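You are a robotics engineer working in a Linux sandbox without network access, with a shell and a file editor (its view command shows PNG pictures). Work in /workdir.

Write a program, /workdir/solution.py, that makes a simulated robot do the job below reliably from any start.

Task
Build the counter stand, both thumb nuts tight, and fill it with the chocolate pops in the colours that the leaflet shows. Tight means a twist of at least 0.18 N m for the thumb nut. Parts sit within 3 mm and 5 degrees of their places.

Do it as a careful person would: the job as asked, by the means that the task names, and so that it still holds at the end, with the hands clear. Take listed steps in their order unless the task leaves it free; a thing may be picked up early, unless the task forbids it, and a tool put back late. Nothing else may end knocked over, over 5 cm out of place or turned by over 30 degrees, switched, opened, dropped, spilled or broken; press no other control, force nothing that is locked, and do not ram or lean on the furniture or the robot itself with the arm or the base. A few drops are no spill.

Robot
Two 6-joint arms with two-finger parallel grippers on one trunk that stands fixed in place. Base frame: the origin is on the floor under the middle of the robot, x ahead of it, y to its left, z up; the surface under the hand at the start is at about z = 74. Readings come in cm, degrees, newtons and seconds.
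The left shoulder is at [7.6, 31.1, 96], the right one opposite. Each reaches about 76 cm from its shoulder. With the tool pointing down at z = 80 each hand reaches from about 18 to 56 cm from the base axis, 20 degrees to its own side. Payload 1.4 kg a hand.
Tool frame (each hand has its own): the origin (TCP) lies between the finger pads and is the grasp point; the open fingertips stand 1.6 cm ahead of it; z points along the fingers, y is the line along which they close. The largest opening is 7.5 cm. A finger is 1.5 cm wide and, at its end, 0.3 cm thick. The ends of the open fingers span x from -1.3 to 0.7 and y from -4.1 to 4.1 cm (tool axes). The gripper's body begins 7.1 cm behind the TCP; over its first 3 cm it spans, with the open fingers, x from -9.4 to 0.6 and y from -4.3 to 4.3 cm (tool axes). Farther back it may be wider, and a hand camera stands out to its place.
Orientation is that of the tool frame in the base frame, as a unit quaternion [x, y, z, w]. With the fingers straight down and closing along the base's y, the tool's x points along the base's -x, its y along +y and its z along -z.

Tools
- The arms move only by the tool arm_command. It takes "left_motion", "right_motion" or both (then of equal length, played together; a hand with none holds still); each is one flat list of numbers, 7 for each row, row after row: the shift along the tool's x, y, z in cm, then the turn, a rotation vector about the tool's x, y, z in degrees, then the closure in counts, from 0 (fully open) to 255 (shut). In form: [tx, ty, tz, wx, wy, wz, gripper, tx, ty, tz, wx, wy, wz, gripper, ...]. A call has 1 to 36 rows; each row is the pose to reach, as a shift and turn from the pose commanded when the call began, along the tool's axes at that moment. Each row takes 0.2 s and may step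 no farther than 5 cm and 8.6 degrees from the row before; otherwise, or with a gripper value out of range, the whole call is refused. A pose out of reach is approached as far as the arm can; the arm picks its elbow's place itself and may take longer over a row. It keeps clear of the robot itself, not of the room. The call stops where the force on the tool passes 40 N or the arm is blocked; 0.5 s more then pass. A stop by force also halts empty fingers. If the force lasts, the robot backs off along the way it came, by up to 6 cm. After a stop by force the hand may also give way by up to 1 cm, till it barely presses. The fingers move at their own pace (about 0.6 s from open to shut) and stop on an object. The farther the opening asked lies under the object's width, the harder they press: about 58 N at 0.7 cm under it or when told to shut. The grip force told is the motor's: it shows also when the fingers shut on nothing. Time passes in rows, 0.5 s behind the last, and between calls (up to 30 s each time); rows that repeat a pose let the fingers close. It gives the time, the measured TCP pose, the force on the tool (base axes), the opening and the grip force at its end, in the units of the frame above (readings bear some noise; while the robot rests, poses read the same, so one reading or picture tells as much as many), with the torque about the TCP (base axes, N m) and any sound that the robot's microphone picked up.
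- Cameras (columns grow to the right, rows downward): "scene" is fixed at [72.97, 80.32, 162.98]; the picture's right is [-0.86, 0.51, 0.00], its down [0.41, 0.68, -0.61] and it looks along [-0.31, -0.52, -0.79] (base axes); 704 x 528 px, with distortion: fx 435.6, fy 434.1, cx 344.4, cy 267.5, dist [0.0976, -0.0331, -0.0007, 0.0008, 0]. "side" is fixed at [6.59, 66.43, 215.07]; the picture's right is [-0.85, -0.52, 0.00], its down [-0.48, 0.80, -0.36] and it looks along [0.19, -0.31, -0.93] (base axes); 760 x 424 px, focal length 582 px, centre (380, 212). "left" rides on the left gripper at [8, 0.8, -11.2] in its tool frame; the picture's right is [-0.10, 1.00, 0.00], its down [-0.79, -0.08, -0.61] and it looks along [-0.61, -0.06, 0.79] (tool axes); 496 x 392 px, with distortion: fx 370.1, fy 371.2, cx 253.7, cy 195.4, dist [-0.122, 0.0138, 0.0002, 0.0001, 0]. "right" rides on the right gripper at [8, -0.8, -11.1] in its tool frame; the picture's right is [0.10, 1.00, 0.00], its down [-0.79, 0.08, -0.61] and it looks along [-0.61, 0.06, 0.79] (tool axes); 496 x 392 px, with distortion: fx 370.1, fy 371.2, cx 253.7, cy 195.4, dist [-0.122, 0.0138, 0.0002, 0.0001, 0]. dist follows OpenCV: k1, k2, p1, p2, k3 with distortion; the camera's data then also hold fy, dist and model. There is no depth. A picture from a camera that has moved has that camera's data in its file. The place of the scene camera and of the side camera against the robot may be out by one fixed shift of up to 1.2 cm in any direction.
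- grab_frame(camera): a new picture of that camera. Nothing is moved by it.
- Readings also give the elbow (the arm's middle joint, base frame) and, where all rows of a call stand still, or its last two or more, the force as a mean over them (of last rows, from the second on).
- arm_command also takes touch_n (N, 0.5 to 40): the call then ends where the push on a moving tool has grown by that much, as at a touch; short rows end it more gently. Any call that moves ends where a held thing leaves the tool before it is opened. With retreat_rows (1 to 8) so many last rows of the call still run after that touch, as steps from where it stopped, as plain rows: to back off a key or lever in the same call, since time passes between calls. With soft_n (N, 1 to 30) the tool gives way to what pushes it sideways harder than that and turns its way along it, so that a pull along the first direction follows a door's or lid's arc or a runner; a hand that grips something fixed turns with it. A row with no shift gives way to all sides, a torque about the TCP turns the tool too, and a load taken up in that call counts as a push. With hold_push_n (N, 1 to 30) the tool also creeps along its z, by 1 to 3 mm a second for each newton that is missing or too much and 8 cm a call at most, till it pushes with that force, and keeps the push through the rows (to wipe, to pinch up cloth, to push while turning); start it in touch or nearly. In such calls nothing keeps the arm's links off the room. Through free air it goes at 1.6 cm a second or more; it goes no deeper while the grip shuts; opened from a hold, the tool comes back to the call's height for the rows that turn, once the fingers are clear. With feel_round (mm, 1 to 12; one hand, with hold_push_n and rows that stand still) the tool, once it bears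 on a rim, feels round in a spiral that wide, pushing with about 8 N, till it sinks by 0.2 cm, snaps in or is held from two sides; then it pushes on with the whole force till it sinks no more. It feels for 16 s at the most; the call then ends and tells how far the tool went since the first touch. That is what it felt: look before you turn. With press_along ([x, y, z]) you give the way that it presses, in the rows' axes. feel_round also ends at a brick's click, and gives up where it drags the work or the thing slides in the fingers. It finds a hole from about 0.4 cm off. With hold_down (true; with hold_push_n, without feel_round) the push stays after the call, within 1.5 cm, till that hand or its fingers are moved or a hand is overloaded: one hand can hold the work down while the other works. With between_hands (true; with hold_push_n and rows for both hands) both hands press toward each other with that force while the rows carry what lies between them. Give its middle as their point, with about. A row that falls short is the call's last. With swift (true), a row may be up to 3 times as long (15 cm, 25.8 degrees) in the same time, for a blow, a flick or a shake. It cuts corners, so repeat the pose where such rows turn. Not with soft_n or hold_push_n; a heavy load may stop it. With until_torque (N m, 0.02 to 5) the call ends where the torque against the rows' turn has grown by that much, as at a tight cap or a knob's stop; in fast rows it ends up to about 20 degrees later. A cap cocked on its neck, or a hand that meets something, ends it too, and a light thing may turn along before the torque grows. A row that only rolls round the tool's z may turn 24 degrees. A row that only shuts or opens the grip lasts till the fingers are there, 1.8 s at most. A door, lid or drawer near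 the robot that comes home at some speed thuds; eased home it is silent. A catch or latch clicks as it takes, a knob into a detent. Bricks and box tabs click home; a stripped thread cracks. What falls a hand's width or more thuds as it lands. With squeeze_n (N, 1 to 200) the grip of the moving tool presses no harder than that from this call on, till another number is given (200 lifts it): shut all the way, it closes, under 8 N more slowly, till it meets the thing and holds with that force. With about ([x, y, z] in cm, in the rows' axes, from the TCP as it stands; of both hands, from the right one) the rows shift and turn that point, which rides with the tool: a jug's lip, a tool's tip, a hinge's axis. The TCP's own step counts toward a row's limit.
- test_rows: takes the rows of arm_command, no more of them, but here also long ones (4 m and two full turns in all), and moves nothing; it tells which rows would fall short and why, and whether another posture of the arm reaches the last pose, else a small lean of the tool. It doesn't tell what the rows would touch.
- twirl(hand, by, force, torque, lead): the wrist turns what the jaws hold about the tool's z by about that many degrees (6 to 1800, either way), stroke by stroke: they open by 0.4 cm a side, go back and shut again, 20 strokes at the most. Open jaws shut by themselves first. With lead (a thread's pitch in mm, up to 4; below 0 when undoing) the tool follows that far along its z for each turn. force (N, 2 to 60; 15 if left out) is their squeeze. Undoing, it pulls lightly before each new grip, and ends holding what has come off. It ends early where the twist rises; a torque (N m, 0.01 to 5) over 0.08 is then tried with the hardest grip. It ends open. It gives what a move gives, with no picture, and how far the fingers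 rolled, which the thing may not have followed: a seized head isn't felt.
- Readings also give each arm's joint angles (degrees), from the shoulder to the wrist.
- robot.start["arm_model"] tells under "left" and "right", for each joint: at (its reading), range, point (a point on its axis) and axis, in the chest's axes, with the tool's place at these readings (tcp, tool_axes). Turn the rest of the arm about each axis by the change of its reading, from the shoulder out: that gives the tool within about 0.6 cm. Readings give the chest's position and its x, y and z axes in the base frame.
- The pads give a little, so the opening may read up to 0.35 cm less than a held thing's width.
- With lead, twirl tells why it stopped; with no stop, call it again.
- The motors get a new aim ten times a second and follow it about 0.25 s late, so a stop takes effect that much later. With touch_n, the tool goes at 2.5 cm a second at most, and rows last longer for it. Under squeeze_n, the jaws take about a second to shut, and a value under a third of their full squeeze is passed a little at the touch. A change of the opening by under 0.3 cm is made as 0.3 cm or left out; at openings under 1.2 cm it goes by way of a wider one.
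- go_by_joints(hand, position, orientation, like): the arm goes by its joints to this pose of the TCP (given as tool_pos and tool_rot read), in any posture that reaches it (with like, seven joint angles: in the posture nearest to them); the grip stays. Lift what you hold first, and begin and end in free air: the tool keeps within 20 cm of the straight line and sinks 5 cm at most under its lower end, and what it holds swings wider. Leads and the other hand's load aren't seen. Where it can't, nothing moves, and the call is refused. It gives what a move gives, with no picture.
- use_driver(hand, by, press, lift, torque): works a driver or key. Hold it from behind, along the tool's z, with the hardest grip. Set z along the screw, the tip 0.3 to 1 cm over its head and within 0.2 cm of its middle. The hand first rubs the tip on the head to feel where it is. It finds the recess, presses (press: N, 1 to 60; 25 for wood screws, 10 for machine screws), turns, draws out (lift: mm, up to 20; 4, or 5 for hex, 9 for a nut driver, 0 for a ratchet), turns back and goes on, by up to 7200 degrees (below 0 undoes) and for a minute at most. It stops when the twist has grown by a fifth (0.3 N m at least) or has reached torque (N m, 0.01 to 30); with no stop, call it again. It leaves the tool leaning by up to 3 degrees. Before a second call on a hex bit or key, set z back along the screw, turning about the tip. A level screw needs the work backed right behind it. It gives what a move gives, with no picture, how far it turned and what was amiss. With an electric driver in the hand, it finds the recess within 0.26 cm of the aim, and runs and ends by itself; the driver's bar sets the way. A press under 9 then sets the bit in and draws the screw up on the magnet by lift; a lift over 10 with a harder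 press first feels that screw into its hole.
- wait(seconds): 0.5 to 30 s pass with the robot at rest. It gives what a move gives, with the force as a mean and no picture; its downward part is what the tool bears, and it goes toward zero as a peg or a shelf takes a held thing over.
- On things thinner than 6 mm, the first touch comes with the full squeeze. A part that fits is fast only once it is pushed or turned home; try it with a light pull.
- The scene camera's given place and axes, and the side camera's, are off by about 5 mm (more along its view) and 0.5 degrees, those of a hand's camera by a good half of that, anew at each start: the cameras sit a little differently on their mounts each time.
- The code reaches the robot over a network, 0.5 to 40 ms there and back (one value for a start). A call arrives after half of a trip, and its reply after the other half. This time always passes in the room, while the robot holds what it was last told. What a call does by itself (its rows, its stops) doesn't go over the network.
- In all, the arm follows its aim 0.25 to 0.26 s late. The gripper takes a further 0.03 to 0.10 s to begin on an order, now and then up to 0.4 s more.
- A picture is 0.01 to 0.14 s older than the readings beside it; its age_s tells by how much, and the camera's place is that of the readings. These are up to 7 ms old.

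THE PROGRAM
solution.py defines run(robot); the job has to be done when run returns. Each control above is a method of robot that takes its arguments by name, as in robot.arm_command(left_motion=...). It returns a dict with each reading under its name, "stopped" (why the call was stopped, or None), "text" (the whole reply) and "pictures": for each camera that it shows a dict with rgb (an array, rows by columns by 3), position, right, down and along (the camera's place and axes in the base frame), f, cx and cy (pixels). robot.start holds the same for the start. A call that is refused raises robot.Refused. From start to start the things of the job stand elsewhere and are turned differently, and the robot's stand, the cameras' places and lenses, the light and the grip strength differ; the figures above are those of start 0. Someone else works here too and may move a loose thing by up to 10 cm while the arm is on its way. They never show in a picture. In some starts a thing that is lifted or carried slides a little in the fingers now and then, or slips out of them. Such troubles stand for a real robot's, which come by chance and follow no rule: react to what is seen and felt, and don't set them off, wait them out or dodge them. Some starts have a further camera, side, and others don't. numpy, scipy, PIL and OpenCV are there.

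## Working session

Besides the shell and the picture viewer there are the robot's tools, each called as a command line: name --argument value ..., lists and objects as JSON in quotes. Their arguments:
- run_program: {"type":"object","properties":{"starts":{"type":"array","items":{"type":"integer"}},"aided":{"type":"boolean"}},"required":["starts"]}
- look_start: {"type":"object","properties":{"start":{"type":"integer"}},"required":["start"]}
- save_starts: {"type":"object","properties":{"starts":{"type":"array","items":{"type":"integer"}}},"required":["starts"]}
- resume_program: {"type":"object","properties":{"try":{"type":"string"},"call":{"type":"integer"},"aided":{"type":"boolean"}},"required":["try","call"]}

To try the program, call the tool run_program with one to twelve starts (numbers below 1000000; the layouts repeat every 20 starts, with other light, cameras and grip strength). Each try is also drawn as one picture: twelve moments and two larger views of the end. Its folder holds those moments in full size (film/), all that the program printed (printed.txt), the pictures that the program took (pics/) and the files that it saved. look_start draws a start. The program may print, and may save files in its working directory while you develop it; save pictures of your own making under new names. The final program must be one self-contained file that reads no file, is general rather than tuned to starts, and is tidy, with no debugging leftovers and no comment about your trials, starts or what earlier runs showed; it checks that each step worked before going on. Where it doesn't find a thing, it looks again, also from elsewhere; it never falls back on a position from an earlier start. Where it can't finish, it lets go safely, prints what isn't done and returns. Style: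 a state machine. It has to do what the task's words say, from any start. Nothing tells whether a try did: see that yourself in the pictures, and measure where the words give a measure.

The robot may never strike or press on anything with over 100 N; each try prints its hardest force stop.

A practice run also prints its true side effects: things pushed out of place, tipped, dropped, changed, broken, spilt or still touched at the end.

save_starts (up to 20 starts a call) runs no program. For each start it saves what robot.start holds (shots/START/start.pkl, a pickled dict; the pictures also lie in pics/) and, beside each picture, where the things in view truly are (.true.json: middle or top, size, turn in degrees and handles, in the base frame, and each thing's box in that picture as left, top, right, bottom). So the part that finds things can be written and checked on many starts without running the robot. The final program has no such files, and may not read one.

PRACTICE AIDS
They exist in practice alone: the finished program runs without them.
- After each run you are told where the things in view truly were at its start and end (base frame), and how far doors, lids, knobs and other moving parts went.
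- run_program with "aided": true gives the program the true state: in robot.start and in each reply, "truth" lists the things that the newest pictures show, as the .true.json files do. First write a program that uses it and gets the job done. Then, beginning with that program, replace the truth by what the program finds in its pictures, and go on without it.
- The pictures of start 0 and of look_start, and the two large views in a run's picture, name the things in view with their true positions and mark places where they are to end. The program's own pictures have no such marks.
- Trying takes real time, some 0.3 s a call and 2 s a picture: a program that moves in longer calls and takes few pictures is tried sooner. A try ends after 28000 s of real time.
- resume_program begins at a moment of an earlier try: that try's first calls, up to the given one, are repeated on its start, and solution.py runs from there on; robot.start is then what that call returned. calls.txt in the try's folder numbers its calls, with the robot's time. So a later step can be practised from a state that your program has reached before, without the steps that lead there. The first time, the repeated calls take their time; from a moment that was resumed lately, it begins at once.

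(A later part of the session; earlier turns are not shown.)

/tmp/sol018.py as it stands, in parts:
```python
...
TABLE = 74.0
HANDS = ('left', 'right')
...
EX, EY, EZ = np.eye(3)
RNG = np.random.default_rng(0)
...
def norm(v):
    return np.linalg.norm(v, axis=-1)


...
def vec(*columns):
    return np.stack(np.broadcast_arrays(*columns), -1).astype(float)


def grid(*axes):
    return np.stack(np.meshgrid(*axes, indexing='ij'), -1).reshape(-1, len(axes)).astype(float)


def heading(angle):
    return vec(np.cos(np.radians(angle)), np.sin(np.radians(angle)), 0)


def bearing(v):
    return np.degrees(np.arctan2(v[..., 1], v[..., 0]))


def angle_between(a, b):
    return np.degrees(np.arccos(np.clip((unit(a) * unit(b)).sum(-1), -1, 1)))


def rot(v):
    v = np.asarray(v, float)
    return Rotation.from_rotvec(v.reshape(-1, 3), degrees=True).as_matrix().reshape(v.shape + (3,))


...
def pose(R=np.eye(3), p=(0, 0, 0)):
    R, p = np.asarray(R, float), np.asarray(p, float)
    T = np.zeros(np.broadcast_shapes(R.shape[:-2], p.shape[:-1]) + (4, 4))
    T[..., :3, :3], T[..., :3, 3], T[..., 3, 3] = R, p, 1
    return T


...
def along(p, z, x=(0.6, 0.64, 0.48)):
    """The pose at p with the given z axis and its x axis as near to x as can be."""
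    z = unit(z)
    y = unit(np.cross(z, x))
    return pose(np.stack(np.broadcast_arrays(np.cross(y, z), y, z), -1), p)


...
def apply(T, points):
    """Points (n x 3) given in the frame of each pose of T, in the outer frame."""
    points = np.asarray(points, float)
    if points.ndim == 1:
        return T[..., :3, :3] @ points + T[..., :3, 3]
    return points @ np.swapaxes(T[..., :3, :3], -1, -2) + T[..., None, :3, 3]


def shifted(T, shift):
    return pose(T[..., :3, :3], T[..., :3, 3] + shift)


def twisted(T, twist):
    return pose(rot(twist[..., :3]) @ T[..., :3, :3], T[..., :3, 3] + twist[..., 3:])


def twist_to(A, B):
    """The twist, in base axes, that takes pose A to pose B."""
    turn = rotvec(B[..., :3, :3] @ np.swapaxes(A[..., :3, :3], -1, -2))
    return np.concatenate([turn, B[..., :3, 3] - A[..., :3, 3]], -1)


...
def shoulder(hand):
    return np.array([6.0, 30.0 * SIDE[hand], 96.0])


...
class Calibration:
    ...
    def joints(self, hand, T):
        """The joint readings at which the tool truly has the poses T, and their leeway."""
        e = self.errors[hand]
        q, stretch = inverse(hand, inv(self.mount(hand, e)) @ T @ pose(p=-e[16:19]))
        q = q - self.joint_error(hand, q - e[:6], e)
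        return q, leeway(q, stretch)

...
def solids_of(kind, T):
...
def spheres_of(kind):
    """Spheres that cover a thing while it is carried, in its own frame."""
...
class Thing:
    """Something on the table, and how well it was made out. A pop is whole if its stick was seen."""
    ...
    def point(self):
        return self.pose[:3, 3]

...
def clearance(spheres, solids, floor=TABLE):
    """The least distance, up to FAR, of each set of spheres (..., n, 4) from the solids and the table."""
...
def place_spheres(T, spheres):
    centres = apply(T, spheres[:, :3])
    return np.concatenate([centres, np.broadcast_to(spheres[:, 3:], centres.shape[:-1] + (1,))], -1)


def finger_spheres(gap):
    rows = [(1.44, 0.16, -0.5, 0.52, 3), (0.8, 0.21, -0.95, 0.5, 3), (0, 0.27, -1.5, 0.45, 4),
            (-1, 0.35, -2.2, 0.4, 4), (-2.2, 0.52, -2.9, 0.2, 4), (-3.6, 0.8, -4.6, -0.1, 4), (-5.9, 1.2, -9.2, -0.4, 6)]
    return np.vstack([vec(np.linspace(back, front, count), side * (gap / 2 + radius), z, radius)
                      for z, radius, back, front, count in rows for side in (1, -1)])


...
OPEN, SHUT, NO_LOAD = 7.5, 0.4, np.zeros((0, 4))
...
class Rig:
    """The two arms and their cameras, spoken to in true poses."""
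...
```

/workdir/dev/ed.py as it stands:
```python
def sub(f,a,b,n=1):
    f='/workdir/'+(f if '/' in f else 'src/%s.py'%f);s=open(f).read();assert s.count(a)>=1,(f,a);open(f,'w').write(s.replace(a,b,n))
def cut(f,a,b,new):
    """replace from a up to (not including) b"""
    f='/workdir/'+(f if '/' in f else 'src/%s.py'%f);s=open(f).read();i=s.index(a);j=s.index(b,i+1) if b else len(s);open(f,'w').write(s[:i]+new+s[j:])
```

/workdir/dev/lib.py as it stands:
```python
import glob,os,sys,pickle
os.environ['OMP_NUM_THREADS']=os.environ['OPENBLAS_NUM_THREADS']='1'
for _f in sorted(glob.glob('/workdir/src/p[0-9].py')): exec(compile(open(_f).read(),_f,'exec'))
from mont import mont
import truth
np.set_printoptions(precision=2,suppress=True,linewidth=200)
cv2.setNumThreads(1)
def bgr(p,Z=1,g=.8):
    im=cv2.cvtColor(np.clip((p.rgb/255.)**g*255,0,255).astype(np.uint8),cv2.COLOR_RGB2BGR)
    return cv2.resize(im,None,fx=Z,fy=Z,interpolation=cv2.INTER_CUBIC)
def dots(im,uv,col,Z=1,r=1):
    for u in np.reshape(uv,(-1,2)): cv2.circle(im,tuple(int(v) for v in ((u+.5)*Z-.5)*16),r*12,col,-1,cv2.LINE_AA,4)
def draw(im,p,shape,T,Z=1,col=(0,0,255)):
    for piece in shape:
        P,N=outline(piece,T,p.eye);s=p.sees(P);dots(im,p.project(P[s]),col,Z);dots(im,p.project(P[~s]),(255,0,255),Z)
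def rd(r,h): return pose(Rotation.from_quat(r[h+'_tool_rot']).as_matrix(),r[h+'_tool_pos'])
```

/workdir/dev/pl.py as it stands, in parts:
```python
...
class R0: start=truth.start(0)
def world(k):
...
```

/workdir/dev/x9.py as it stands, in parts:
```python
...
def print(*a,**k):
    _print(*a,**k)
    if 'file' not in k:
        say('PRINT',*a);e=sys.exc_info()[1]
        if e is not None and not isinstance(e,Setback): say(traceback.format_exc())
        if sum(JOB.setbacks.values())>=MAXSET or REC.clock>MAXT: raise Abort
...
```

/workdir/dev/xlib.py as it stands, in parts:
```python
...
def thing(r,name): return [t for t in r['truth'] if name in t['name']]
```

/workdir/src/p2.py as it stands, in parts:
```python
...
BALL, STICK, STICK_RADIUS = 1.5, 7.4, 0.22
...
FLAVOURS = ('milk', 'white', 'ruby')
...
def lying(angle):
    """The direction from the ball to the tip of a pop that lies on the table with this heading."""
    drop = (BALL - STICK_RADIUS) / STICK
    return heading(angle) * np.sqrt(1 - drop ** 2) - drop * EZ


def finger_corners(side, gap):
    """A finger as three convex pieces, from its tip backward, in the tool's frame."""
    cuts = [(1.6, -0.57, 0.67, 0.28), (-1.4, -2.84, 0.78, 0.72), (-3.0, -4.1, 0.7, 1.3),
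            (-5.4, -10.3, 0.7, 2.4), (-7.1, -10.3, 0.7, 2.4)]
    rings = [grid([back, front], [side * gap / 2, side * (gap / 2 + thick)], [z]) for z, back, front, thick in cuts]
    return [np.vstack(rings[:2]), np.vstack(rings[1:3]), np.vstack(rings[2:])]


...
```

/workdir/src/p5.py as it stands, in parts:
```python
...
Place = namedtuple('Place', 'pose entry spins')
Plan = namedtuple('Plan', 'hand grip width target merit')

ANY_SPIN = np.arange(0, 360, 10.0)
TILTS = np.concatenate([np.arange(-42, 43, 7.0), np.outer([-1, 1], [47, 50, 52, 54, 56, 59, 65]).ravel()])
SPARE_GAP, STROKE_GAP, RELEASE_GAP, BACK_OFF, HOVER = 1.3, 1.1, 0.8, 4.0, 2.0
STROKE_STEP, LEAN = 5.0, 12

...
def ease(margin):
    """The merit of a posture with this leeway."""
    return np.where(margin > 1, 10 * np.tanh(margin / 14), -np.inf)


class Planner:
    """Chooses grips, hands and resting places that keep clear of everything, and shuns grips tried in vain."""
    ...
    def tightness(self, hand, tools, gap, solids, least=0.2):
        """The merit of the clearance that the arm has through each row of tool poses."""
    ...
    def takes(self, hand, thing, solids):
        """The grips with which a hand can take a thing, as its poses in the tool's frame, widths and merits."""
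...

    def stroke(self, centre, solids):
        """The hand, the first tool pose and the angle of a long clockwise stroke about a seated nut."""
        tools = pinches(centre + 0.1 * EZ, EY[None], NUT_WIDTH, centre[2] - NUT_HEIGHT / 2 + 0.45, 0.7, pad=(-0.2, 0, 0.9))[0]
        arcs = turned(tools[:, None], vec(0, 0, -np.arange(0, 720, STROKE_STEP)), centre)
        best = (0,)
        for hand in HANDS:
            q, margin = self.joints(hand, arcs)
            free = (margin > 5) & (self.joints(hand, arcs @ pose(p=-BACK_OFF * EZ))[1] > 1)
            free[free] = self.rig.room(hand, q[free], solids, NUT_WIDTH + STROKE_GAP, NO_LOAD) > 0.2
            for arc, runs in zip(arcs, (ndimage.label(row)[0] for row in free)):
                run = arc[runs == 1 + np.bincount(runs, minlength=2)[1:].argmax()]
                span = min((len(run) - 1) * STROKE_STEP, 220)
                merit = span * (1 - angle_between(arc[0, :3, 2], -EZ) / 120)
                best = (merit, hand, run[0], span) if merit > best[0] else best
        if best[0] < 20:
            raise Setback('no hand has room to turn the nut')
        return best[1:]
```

View /workdir/v/a.png

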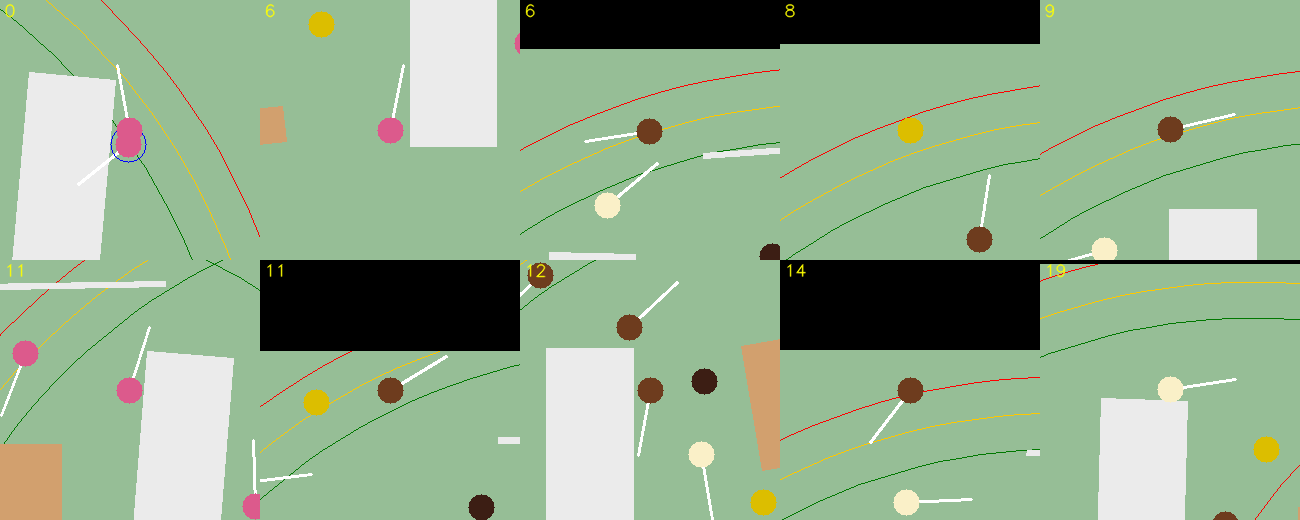

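```bash
cd /workdir/dev; cat > tmp.py <<'EOF'
from ed import *
sub('p5','''    def stroke(self, centre, solids):''','''    def shoves(self, hand, thing, solids, count=12000):
        """Random strokes of the shut fingers that move a thing: first and last tool poses, its poses after, merits."""
        down = RNG.choice([0, 0, 0, 3.5, 4.5, 5.5], count) * (thing.kind in FLAVOURS)
        aims, ways, tilts = apply(thing.pose, vec(0, 0, -down)), heading(RNG.uniform(0, 360, count)), RNG.uniform(-20, 70, count)
        sideways = heading(bearing(thing.point - shoulder(hand)) + RNG.normal(-90, 25, count))
        tips = aims - ways * RNG.uniform(1, 4, (count, 1)) + RNG.normal(0, 0.4, (count, 3))
        first = along(tips, -rot(sideways * tilts[:, None]) @ EZ, RNG.normal(size=(count, 3))) @ pose(p=-1.6 * EZ)
        lowest = apply(first, np.vstack([finger_corners(side, SHUT)[0] for side in (1, -1)]))[..., 2].min(1)
        first = shifted(first, vec(0, 0, TABLE + RNG.uniform(0.25, np.where(down, 0.3, aims[:, 2] - TABLE + 1)) - lowest))
        fit = self.joints(hand, first)[1] > 2
        first, ways, aims, down = first[fit], ways[fit], aims[fit], down[fit]

        steps = np.arange(0, 6, 0.4)
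        fingers = place_spheres(shifted(first[:, None], ways[:, None] * steps[:, None]), finger_spheres(SHUT))
        gaps = np.array([clearance(fingers, [solid], 0) for solid in thing.solids])
        each, touch = np.arange(len(first)), np.argmax(gaps.min(0) < 0, 1)
        gap = gaps[1 * (down > 0), each]
        squareness, bite = (gap[each, touch - 1] - gap[each, touch]) / 0.4, -gap.min(1)
        last = shifted(first, ways * (steps[touch, None] + SHOVE))
        after = shifted(thing.pose, SHOVE * ways * (down == 0)[:, None])
        if thing.kind in FLAVOURS:
            ends = np.where(down[:, None], aims + SHOVE * ways, apply(thing.pose, -STICK * EZ))
            after = along(after[:, :3, 3], -lying(bearing(ends - after[:, :3, 3])))

        route = np.stack([shifted(first, 3 * EZ), shifted(first, 1.5 * EZ), first, twisted(first, twist_to(first, last) / 2),
                          last, shifted(last, 3 * EZ)], 1)
        merits = 12 * np.minimum(bite, 0.8) + 10 * squareness + ease(self.joints(hand, route)[1].min(1))
        fit = (gap[each, touch] < 0) & (squareness > 0.3) & (bite > 0.25) & np.isfinite(merits)
        merits = (merits[fit] + self.tightness(hand, route[fit], SHUT, solids)
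                  + self.tightness(hand, route[fit, :3], SHUT, thing.solids))
        return first[fit], last[fit], after[fit], merits

    def shove(self, thing, solids, spots):
        """The best stroke to bring a thing into the open or into reach; or None."""
        options = []
        for hand in HANDS:
            first, last, after, merits = self.shoves(hand, thing, solids)
            spheres = place_spheres(after, spheres_of(thing.kind))
            far = np.min([norm((spheres[..., :3] - shoulder(h))[..., :2]) for h in HANDS], 0)
            merits = (merits + 8 * np.minimum(clearance(spheres[:, :1], solids, 0), 2) + 4 * np.minimum(clearance(spheres, solids, 0), 2)
                      - 2 * np.maximum(far[:, 0] - 63, 0) - 2 * np.maximum(far - 63, 0).mean(1))
            merits[norm((after[:, None, :3, 3] - spots)[..., :2]).min(1, initial=np.inf) > 4] -= 15
            for k in np.argsort(-merits)[:min(np.isfinite(merits).sum(), 6)]:
                eases = np.hstack([self.takes(h, Thing(thing.kind, after[k]), solids)[2] for h in HANDS])
                options.append(Shove(hand, first[k], last[k], merits[k] + eases.max(initial=-10)))
        return max(options, key=lambda option: option.merit, default=None)

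    def stroke(self, centre, solids):''')
sub('p5',"Plan = namedtuple('Plan', 'hand grip width target merit')\n","Plan = namedtuple('Plan', 'hand grip width target merit')\nShove = namedtuple('Shove', 'hand first last merit')\n")
sub('p5',"STROKE_STEP, LEAN = 5.0, 12","STROKE_STEP, LEAN, SHOVE = 5.0, 12, 3.0")
EOF
python tmp.py; cat > sh.py <<'EOF'
from pl import *
C=[(0,45.1,-24.3),(6,35.7,-.5),(6,72.9,51.4),(8,74.4,54.2),(9,73.1,51.9),(11,50.7,9.3),(11,67.4,59.4),(12,49.2,56),(14,78.5,46.9),(19,64,39.2)]
pl=Planner(Rig(R0))
for k,x,y in C:
    t0=time.time();S,things=world(k);t=min(things,key=lambda t:norm(t.point-[x,y,75.4]));things=[u for u in things if u is t or u.kind not in FLAVOURS or u.point[2]<76.5]
    W=solids_of('base',S)+[s for u in things if u is not t for s in u.solids];spots=grid(np.arange(-16,30,1.5),np.arange(-55,55,1.5),[TABLE])+S[:3,3]*[1,1,0]
    n=[np.isfinite(pl.shoves(h,t,W)[3]).sum() for h in HANDS];s=pl.shove(t,W,spots)
    if not s: print(k,t.kind,n,None);continue
    tip=lambda T:apply(T,1.6*EZ);rad=bearing(t.point-shoulder(s.hand));R=rot(-rad*EZ)
    print(k,t.kind,list(map(int,n)),s.hand,'%.0f'%s.merit,'stick',(R@apply(t.pose,-STICK*EZ)-R@t.point)[:2].round(1),'from',(R@(tip(s.first)-t.point*[1,1,0]-TABLE*EZ)).round(1),'by',(R@(s.last-s.first)[:3,3])[:2].round(1),'tilt %.0f lean %.0f'%(angle_between(s.first[:3,2],-EZ),90-angle_between(s.first[:3,1],EZ)),'margin %.0f'%pl.joints(s.hand,s.first)[1],'%.0fs'%(time.time()-t0))
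EOF
python sh.py
```

```text
0 ruby [36, 744] right 78 stick [7.3 0.3] from [3. 0. 2.] by [-4.1 -0.7] tilt 10 lean -2 margin 51 19s
6 ruby [819, 612] left 78 stick [6.  4.2] from [2.2 2.2 2.1] by [-3.8 -1.8] tilt 7 lean 7 margin 28 33s
6 milk [107, 0] left 25 stick [1.1 7.2] from [ 1.  -2.9  2.3] by [-1.2  3.6] tilt 52 lean 41 margin 11 3s
8 nut [54, 0] left 18 stick [0. 0.] from [-0.1  4.5  1.3] by [ 0.1 -5.4] tilt 63 lean 62 margin 26 2s
9 milk [87, 0] left 29 stick [-0.6 -7.3] from [0.7 3.2 1.1] by [-0.5 -4.2] tilt 50 lean -50 margin 20 2s
11 ruby [282, 59] left 70 stick [7.2 1. ] from [-3.2 -1.   1.4] by [3.7 2.8] tilt 17 lean -17 margin 21 19s
11 milk [153, 0] left 66 stick [ 0.7 -7.3] from [ 3.3 -0.2  2.6] by [-4.6  0.5] tilt 52 lean 52 margin 26 4s
12 milk [290, 0] left 71 stick [-5.5  4.8] from [-1.1  2.2  2.7] by [ 2.2 -3.6] tilt 51 lean -1 margin 53 15s
14 milk [11, 0] left 15 stick [-4.6  5.7] from [-0.2 -3.1  2.2] by [0.  4.2] tilt 58 lean 57 margin 8 1s
19 white [276, 0] left 55 stick [ 0.  -7.3] from [1.1 3.7 2.5] by [-0.8 -4.5] tilt 55 lean -49 margin 31 7s
```

```bash
cd /workdir; wc -l src/*.py; cat src/p5.py
```

```text
   289 src/p1.py
   395 src/p2.py
   296 src/p3.py
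   351 src/p4.py
   229 src/p5.py
   251 src/p6.py
   358 src/p7.py
   205 src/p8.py
  2374 total

# ------------------------------------------------------------------------------------ planning

# A place for a thing: its pose there, from how high above it the thing is lowered, and the turns
# about its axis with which it may sit there.
Place = namedtuple('Place', 'pose entry spins')
Plan = namedtuple('Plan', 'hand grip width target merit')
Shove = namedtuple('Shove', 'hand first last merit')

ANY_SPIN = np.arange(0, 360, 10.0)
TILTS = np.concatenate([np.arange(-42, 43, 7.0), np.outer([-1, 1], [47, 50, 52, 54, 56, 59, 65]).ravel()])
SPARE_GAP, STROKE_GAP, RELEASE_GAP, BACK_OFF, HOVER = 1.3, 1.1, 0.8, 4.0, 2.0
STROKE_STEP, LEAN, SHOVE = 5.0, 12, 3.0


def pinches(centres, closings, width, floor, lift, penalty=0.0, pad=(0, 0, 0.7)):
    """Tool poses that pinch at centres along closing directions, at all tilts about these directions.

    The tool rises by up to lift to keep its tips above the floor. Gives poses, widths and penalties.
    """
    centres, y = (np.repeat(v, len(TILTS), 0) for v in np.broadcast_arrays(centres, closings))
    down = unit(y * y[:, 2:] - EZ)
    z = (rot(y * np.resize(TILTS, len(y))[:, None]) @ down[..., None])[..., 0]
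    tools = along(centres, z, np.cross(y, z)) @ pose(p=-np.array(pad))
    tips = np.vstack([finger_corners(side, width + SPARE_GAP)[0] for side in (1, -1)])
    rise = np.maximum(floor - apply(tools, tips)[..., 2].min(1), 0) / -down[:, 2]
    keep = rise <= lift
    return shifted(tools, -down * rise[:, None])[keep], np.full(keep.sum(), width), (penalty + 3 * rise)[keep]


def leaning(directions, angle):
    return np.vstack([unit(directions + sign * np.tan(np.radians(angle)) * EZ) for sign in (1, -1)])


def pop_grips(T):
    ball, axis, around = T[:3, 3], T[:3, 2], heading(ANY_SPIN)
    sets = [pinches(ball, y[np.abs(y @ axis) < 0.66], 2 * BALL, TABLE + 0.3, 0.3, penalty, (0, 0, pad))
            for y, penalty, pad in ((around, 0, 0.7), (leaning(around, 8), 0.5, 0.7), (leaning(around, 15), 6, 1.1))]
    across = unit(np.cross(axis, EZ)) * [[1], [-1]] if abs(axis[2]) < 0.9 else around @ T[:3, :3].T
    for down in (2.8, 3.6, 4.6):
        tools, widths, penalties = pinches(ball - down * axis, across, 2 * STICK_RADIUS, TABLE + 0.25, 0.6, 5 + down)
        free = clearance(place_spheres(tools, finger_spheres(2 * STICK_RADIUS)), [globe(ball, BALL)], 0) > 0.3
        sets.append((tools[free], widths[free], penalties[free]))
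    return sets


def shelf_grips(T):
    across = heading(ANY_SPIN) @ T[:3, :3].T
    return [pinches(apply(T, [0, 0, 0.2]), across[[0, 18]], 4.0, max(T[2, 3] - 0.5, TABLE + 0.3), 0.25)] + [
        pinches(apply(T, [0, y, 1.6]), across, 1.4, T[2, 3] + 0.8, 0.4, 12) for y in SHELF_ROW[1:3]]


def round_grips(T, radius, half):
    axis, across = T[:3, 2], heading(ANY_SPIN) @ T[:3, :3].T
    level, centre = across[np.abs(across[:, 2]) < 0.2], T[:3, 3] + (half / 2 - 0.15) * axis * np.round(axis[2])
    floor = max(T[2, 3] - (half if abs(axis[2]) > 0.5 else radius), TABLE) + 0.28
    return [pinches(centre, level, 2 * radius, floor, 0.55),
            pinches(centre, level, 2 * radius, floor, 0.3, 12, (-0.2, 0, 1.35)),
            pinches(centre, leaning(level, 13), 2 * radius, floor, 0.7, 17, (-0.2, 0, 1.35))]


def grips(thing):
    """The ways to grip a thing: tool poses, gripped widths and penalties."""
    if thing.kind in ROUND:
        sets = round_grips(thing.pose, *ROUND[thing.kind])
    else:
        sets = (shelf_grips if thing.kind == 'shelf' else pop_grips)(thing.pose)
    return [np.concatenate(column) for column in zip(*sets)]


def ease(margin):
    """The merit of a posture with this leeway."""
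    return np.where(margin > 1, 10 * np.tanh(margin / 14), -np.inf)


class Planner:
    """Chooses grips, hands and resting places that keep clear of everything, and shuns grips tried in vain."""

    def __init__(self, rig):
        self.rig, self.joints = rig, rig.calibration.joints
        self.tried = []

    def tightness(self, hand, tools, gap, solids, least=0.2):
        """The merit of the clearance that the arm has through each row of tool poses."""
        q = self.joints(hand, tools)[0]
        room = np.empty(len(tools))
        for width in np.unique(gap):
            chosen = np.broadcast_to(gap, room.shape) == width
            room[chosen] = self.rig.room(hand, q[chosen], solids, width, NO_LOAD).min(1)
        return np.where(room > least, 12 * np.minimum(room, 0.7), -np.inf)

    def takes(self, hand, thing, solids):
        """The grips with which a hand can take a thing, as its poses in the tool's frame, widths and merits."""
        tools, widths, penalties = grips(thing)
        for tool in self.tried:
            penalties = penalties + 12 * np.exp(-norm(twist_to(tool, tools) / np.repeat([30, 3], 3)) ** 2)
        ways = np.stack([tools, tools @ pose(p=-1.3 * EZ), tools @ pose(p=-2.6 * EZ), tools @ pose(p=-BACK_OFF * EZ),
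                         shifted(tools, 2.5 * EZ)], 1)
        merits = ease(self.joints(hand, ways)[1].min(1)) - penalties
        fit = np.isfinite(merits)
        merits[fit] += self.tightness(hand, ways[fit], widths[fit] + SPARE_GAP, solids + thing.solids)
        fit = np.isfinite(merits)
        return inv(tools[fit]) @ thing.pose, widths[fit], merits[fit]

    def puts(self, hand, held, widths, merits, place, solids, least=0.2):
        """The best plan to put a thing at a place, for its poses in the tool's frame; or None."""
        targets = place.pose @ pose(rot(vec(0, 0, place.spins)))
        tools = (targets[None] @ inv(held)[:, None]).reshape(-1, 4, 4)
        which, spin = np.divmod(np.arange(len(tools)), len(targets))
        within = self.joints(hand, tools)[1] > 1
        tools, which, spin = tools[within], which[within], spin[within]
        ways = np.stack([tools, tools @ pose(p=-1.7 * EZ), tools @ pose(p=-3.4 * EZ),
                         shifted(tools, place.entry / 2 * EZ), shifted(tools, (place.entry + 2.5) * EZ)], 1)
        totals = merits[which] + 1.5 * ease(self.joints(hand, ways)[1].min(1)) - LEAN * (1 + tools[:, 2, 2])
        order = np.argsort(-totals + RNG.uniform(0, 2, len(totals)))[:np.isfinite(totals).sum()]
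        best = None
        for first in range(0, min(len(order), 3000), 150):
            batch = order[first:first + 150]
            if best and best.merit > totals[batch].max() + 6:
                break
            final = totals[batch] + self.tightness(hand, ways[batch], widths[which[batch]] + RELEASE_GAP, solids, least)
            k = batch[final.argmax()]
            if final.max() > (best.merit if best else -np.inf):
                best = Plan(hand, held[which[k]], widths[which[k]], targets[spin[k]], final.max())
        return best

    def direct(self, thing, place, solids, later=()):
        """The best plan to take a thing and put it at a place in one grip; or None."""
        plans = []
        for hand in HANDS:
            held, widths, merits = self.takes(hand, thing, solids + list(later))
            plans.append(len(held) and self.puts(hand, held, widths, merits, place, solids))
        return max(filter(None, plans), key=lambda plan: plan.merit, default=None)

    def can_take(self, thing, solids):
        return any(len(self.takes(hand, thing, solids)[0]) for hand in HANDS)

    def resting_places(self, kind, spots, solids):
        """Random places at which a small thing could be set down with room all round it."""
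        for spot in RNG.permutation(spots):
            if kind in FLAVOURS:
                T = along(spot + BALL * EZ, -lying(RNG.uniform(-75, 75)))
            else:
                T = pose(p=spot + ROUND[kind][1] * EZ)
            spheres = place_spheres(T, spheres_of(kind))
            if clearance(spheres, solids, 0) > 2.4 and norm((spots - spheres[-1, :3])[:, :2]).min() < 1.5:
                yield Place(T, 0.5, ANY_SPIN)

    def relay(self, holds, kind, place, spots, solids, later):
        """The best plan to set a thing down where it can be taken to its place, with the solids that stand later.

        The holds are, by hand, the thing's poses in the tool's frame with widths and merits.
        """
        plans = []
        for tried, rest in enumerate(self.resting_places(kind, spots, solids) if kind != 'shelf' else []):
            if tried > 150 or tried > 25 and sum(plan.merit > 0 for plan in plans) > 5:
                break
            firsts = [self.puts(hand, *(column[np.argsort(-hold[2])[:120]] for column in hold), rest, solids)
                      for hand, hold in holds.items() if len(hold[0])]
            first = max(filter(None, firsts), key=lambda plan: plan.merit, default=None)
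            if first:
                second = self.direct(Thing(kind, rest.pose), place, solids, later)
                plans.append(first._replace(merit=0.3 * first.merit + (second.merit if second else -60)))
        return max(plans, key=lambda plan: plan.merit, default=None)

    def shoves(self, hand, thing, solids, count=12000):
        """Random strokes of the shut fingers that move a thing: first and last tool poses, its poses after, merits."""
        down = RNG.choice([0, 0, 0, 3.5, 4.5, 5.5], count) * (thing.kind in FLAVOURS)
        aims, ways, tilts = apply(thing.pose, vec(0, 0, -down)), heading(RNG.uniform(0, 360, count)), RNG.uniform(-20, 70, count)
        sideways = heading(bearing(thing.point - shoulder(hand)) + RNG.normal(-90, 25, count))
        tips = aims - ways * RNG.uniform(1, 4, (count, 1)) + RNG.normal(0, 0.4, (count, 3))
        first = along(tips, -rot(sideways * tilts[:, None]) @ EZ, RNG.normal(size=(count, 3))) @ pose(p=-1.6 * EZ)
        lowest = apply(first, np.vstack([finger_corners(side, SHUT)[0] for side in (1, -1)]))[..., 2].min(1)
        first = shifted(first, vec(0, 0, TABLE + RNG.uniform(0.25, np.where(down, 0.3, aims[:, 2] - TABLE + 1)) - lowest))
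        fit = self.joints(hand, first)[1] > 2
        first, ways, aims, down = first[fit], ways[fit], aims[fit], down[fit]

        steps = np.arange(0, 6, 0.4)
        fingers = place_spheres(shifted(first[:, None], ways[:, None] * steps[:, None]), finger_spheres(SHUT))
        gaps = np.array([clearance(fingers, [solid], 0) for solid in thing.solids])
        each, touch = np.arange(len(first)), np.argmax(gaps.min(0) < 0, 1)
        gap = gaps[1 * (down > 0), each]
        squareness, bite = (gap[each, touch - 1] - gap[each, touch]) / 0.4, -gap.min(1)
        last = shifted(first, ways * (steps[touch, None] + SHOVE))
        after = shifted(thing.pose, SHOVE * ways * (down == 0)[:, None])
        if thing.kind in FLAVOURS:
            ends = np.where(down[:, None], aims + SHOVE * ways, apply(thing.pose, -STICK * EZ))
            after = along(after[:, :3, 3], -lying(bearing(ends - after[:, :3, 3])))

        route = np.stack([shifted(first, 3 * EZ), shifted(first, 1.5 * EZ), first, twisted(first, twist_to(first, last) / 2),
                          last, shifted(last, 3 * EZ)], 1)
        merits = 12 * np.minimum(bite, 0.8) + 10 * squareness + ease(self.joints(hand, route)[1].min(1))
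        fit = (gap[each, touch] < 0) & (squareness > 0.3) & (bite > 0.25) & np.isfinite(merits)
        merits = (merits[fit] + self.tightness(hand, route[fit], SHUT, solids)
                  + self.tightness(hand, route[fit, :3], SHUT, thing.solids))
        return first[fit], last[fit], after[fit], merits

    def shove(self, thing, solids, spots):
        """The best stroke to bring a thing into the open or into reach; or None."""
        options = []
        for hand in HANDS:
            first, last, after, merits = self.shoves(hand, thing, solids)
            spheres = place_spheres(after, spheres_of(thing.kind))
            far = np.min([norm((spheres[..., :3] - shoulder(h))[..., :2]) for h in HANDS], 0)
            merits = (merits + 8 * np.minimum(clearance(spheres[:, :1], solids, 0), 2) + 4 * np.minimum(clearance(spheres, solids, 0), 2)
                      - 2 * np.maximum(far[:, 0] - 63, 0) - 2 * np.maximum(far - 63, 0).mean(1))
            merits[norm((after[:, None, :3, 3] - spots)[..., :2]).min(1, initial=np.inf) > 4] -= 15
            for k in np.argsort(-merits)[:min(np.isfinite(merits).sum(), 6)]:
                eases = np.hstack([self.takes(h, Thing(thing.kind, after[k]), solids)[2] for h in HANDS])
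                options.append(Shove(hand, first[k], last[k], merits[k] + eases.max(initial=-10)))
        return max(options, key=lambda option: option.merit, default=None)

    def stroke(self, centre, solids):
        """The hand, the first tool pose and the angle of a long clockwise stroke about a seated nut."""
        tools = pinches(centre + 0.1 * EZ, EY[None], NUT_WIDTH, centre[2] - NUT_HEIGHT / 2 + 0.45, 0.7, pad=(-0.2, 0, 0.9))[0]
        arcs = turned(tools[:, None], vec(0, 0, -np.arange(0, 720, STROKE_STEP)), centre)
        best = (0,)
        for hand in HANDS:
            q, margin = self.joints(hand, arcs)
            free = (margin > 5) & (self.joints(hand, arcs @ pose(p=-BACK_OFF * EZ))[1] > 1)
            free[free] = self.rig.room(hand, q[free], solids, NUT_WIDTH + STROKE_GAP, NO_LOAD) > 0.2
            for arc, runs in zip(arcs, (ndimage.label(row)[0] for row in free)):
                run = arc[runs == 1 + np.bincount(runs, minlength=2)[1:].argmax()]
                span = min((len(run) - 1) * STROKE_STEP, 220)
                merit = span * (1 - angle_between(arc[0, :3, 2], -EZ) / 120)
                best = (merit, hand, run[0], span) if merit > best[0] else best
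        if best[0] < 20:
            raise Setback('no hand has room to turn the nut')
        return best[1:]
```

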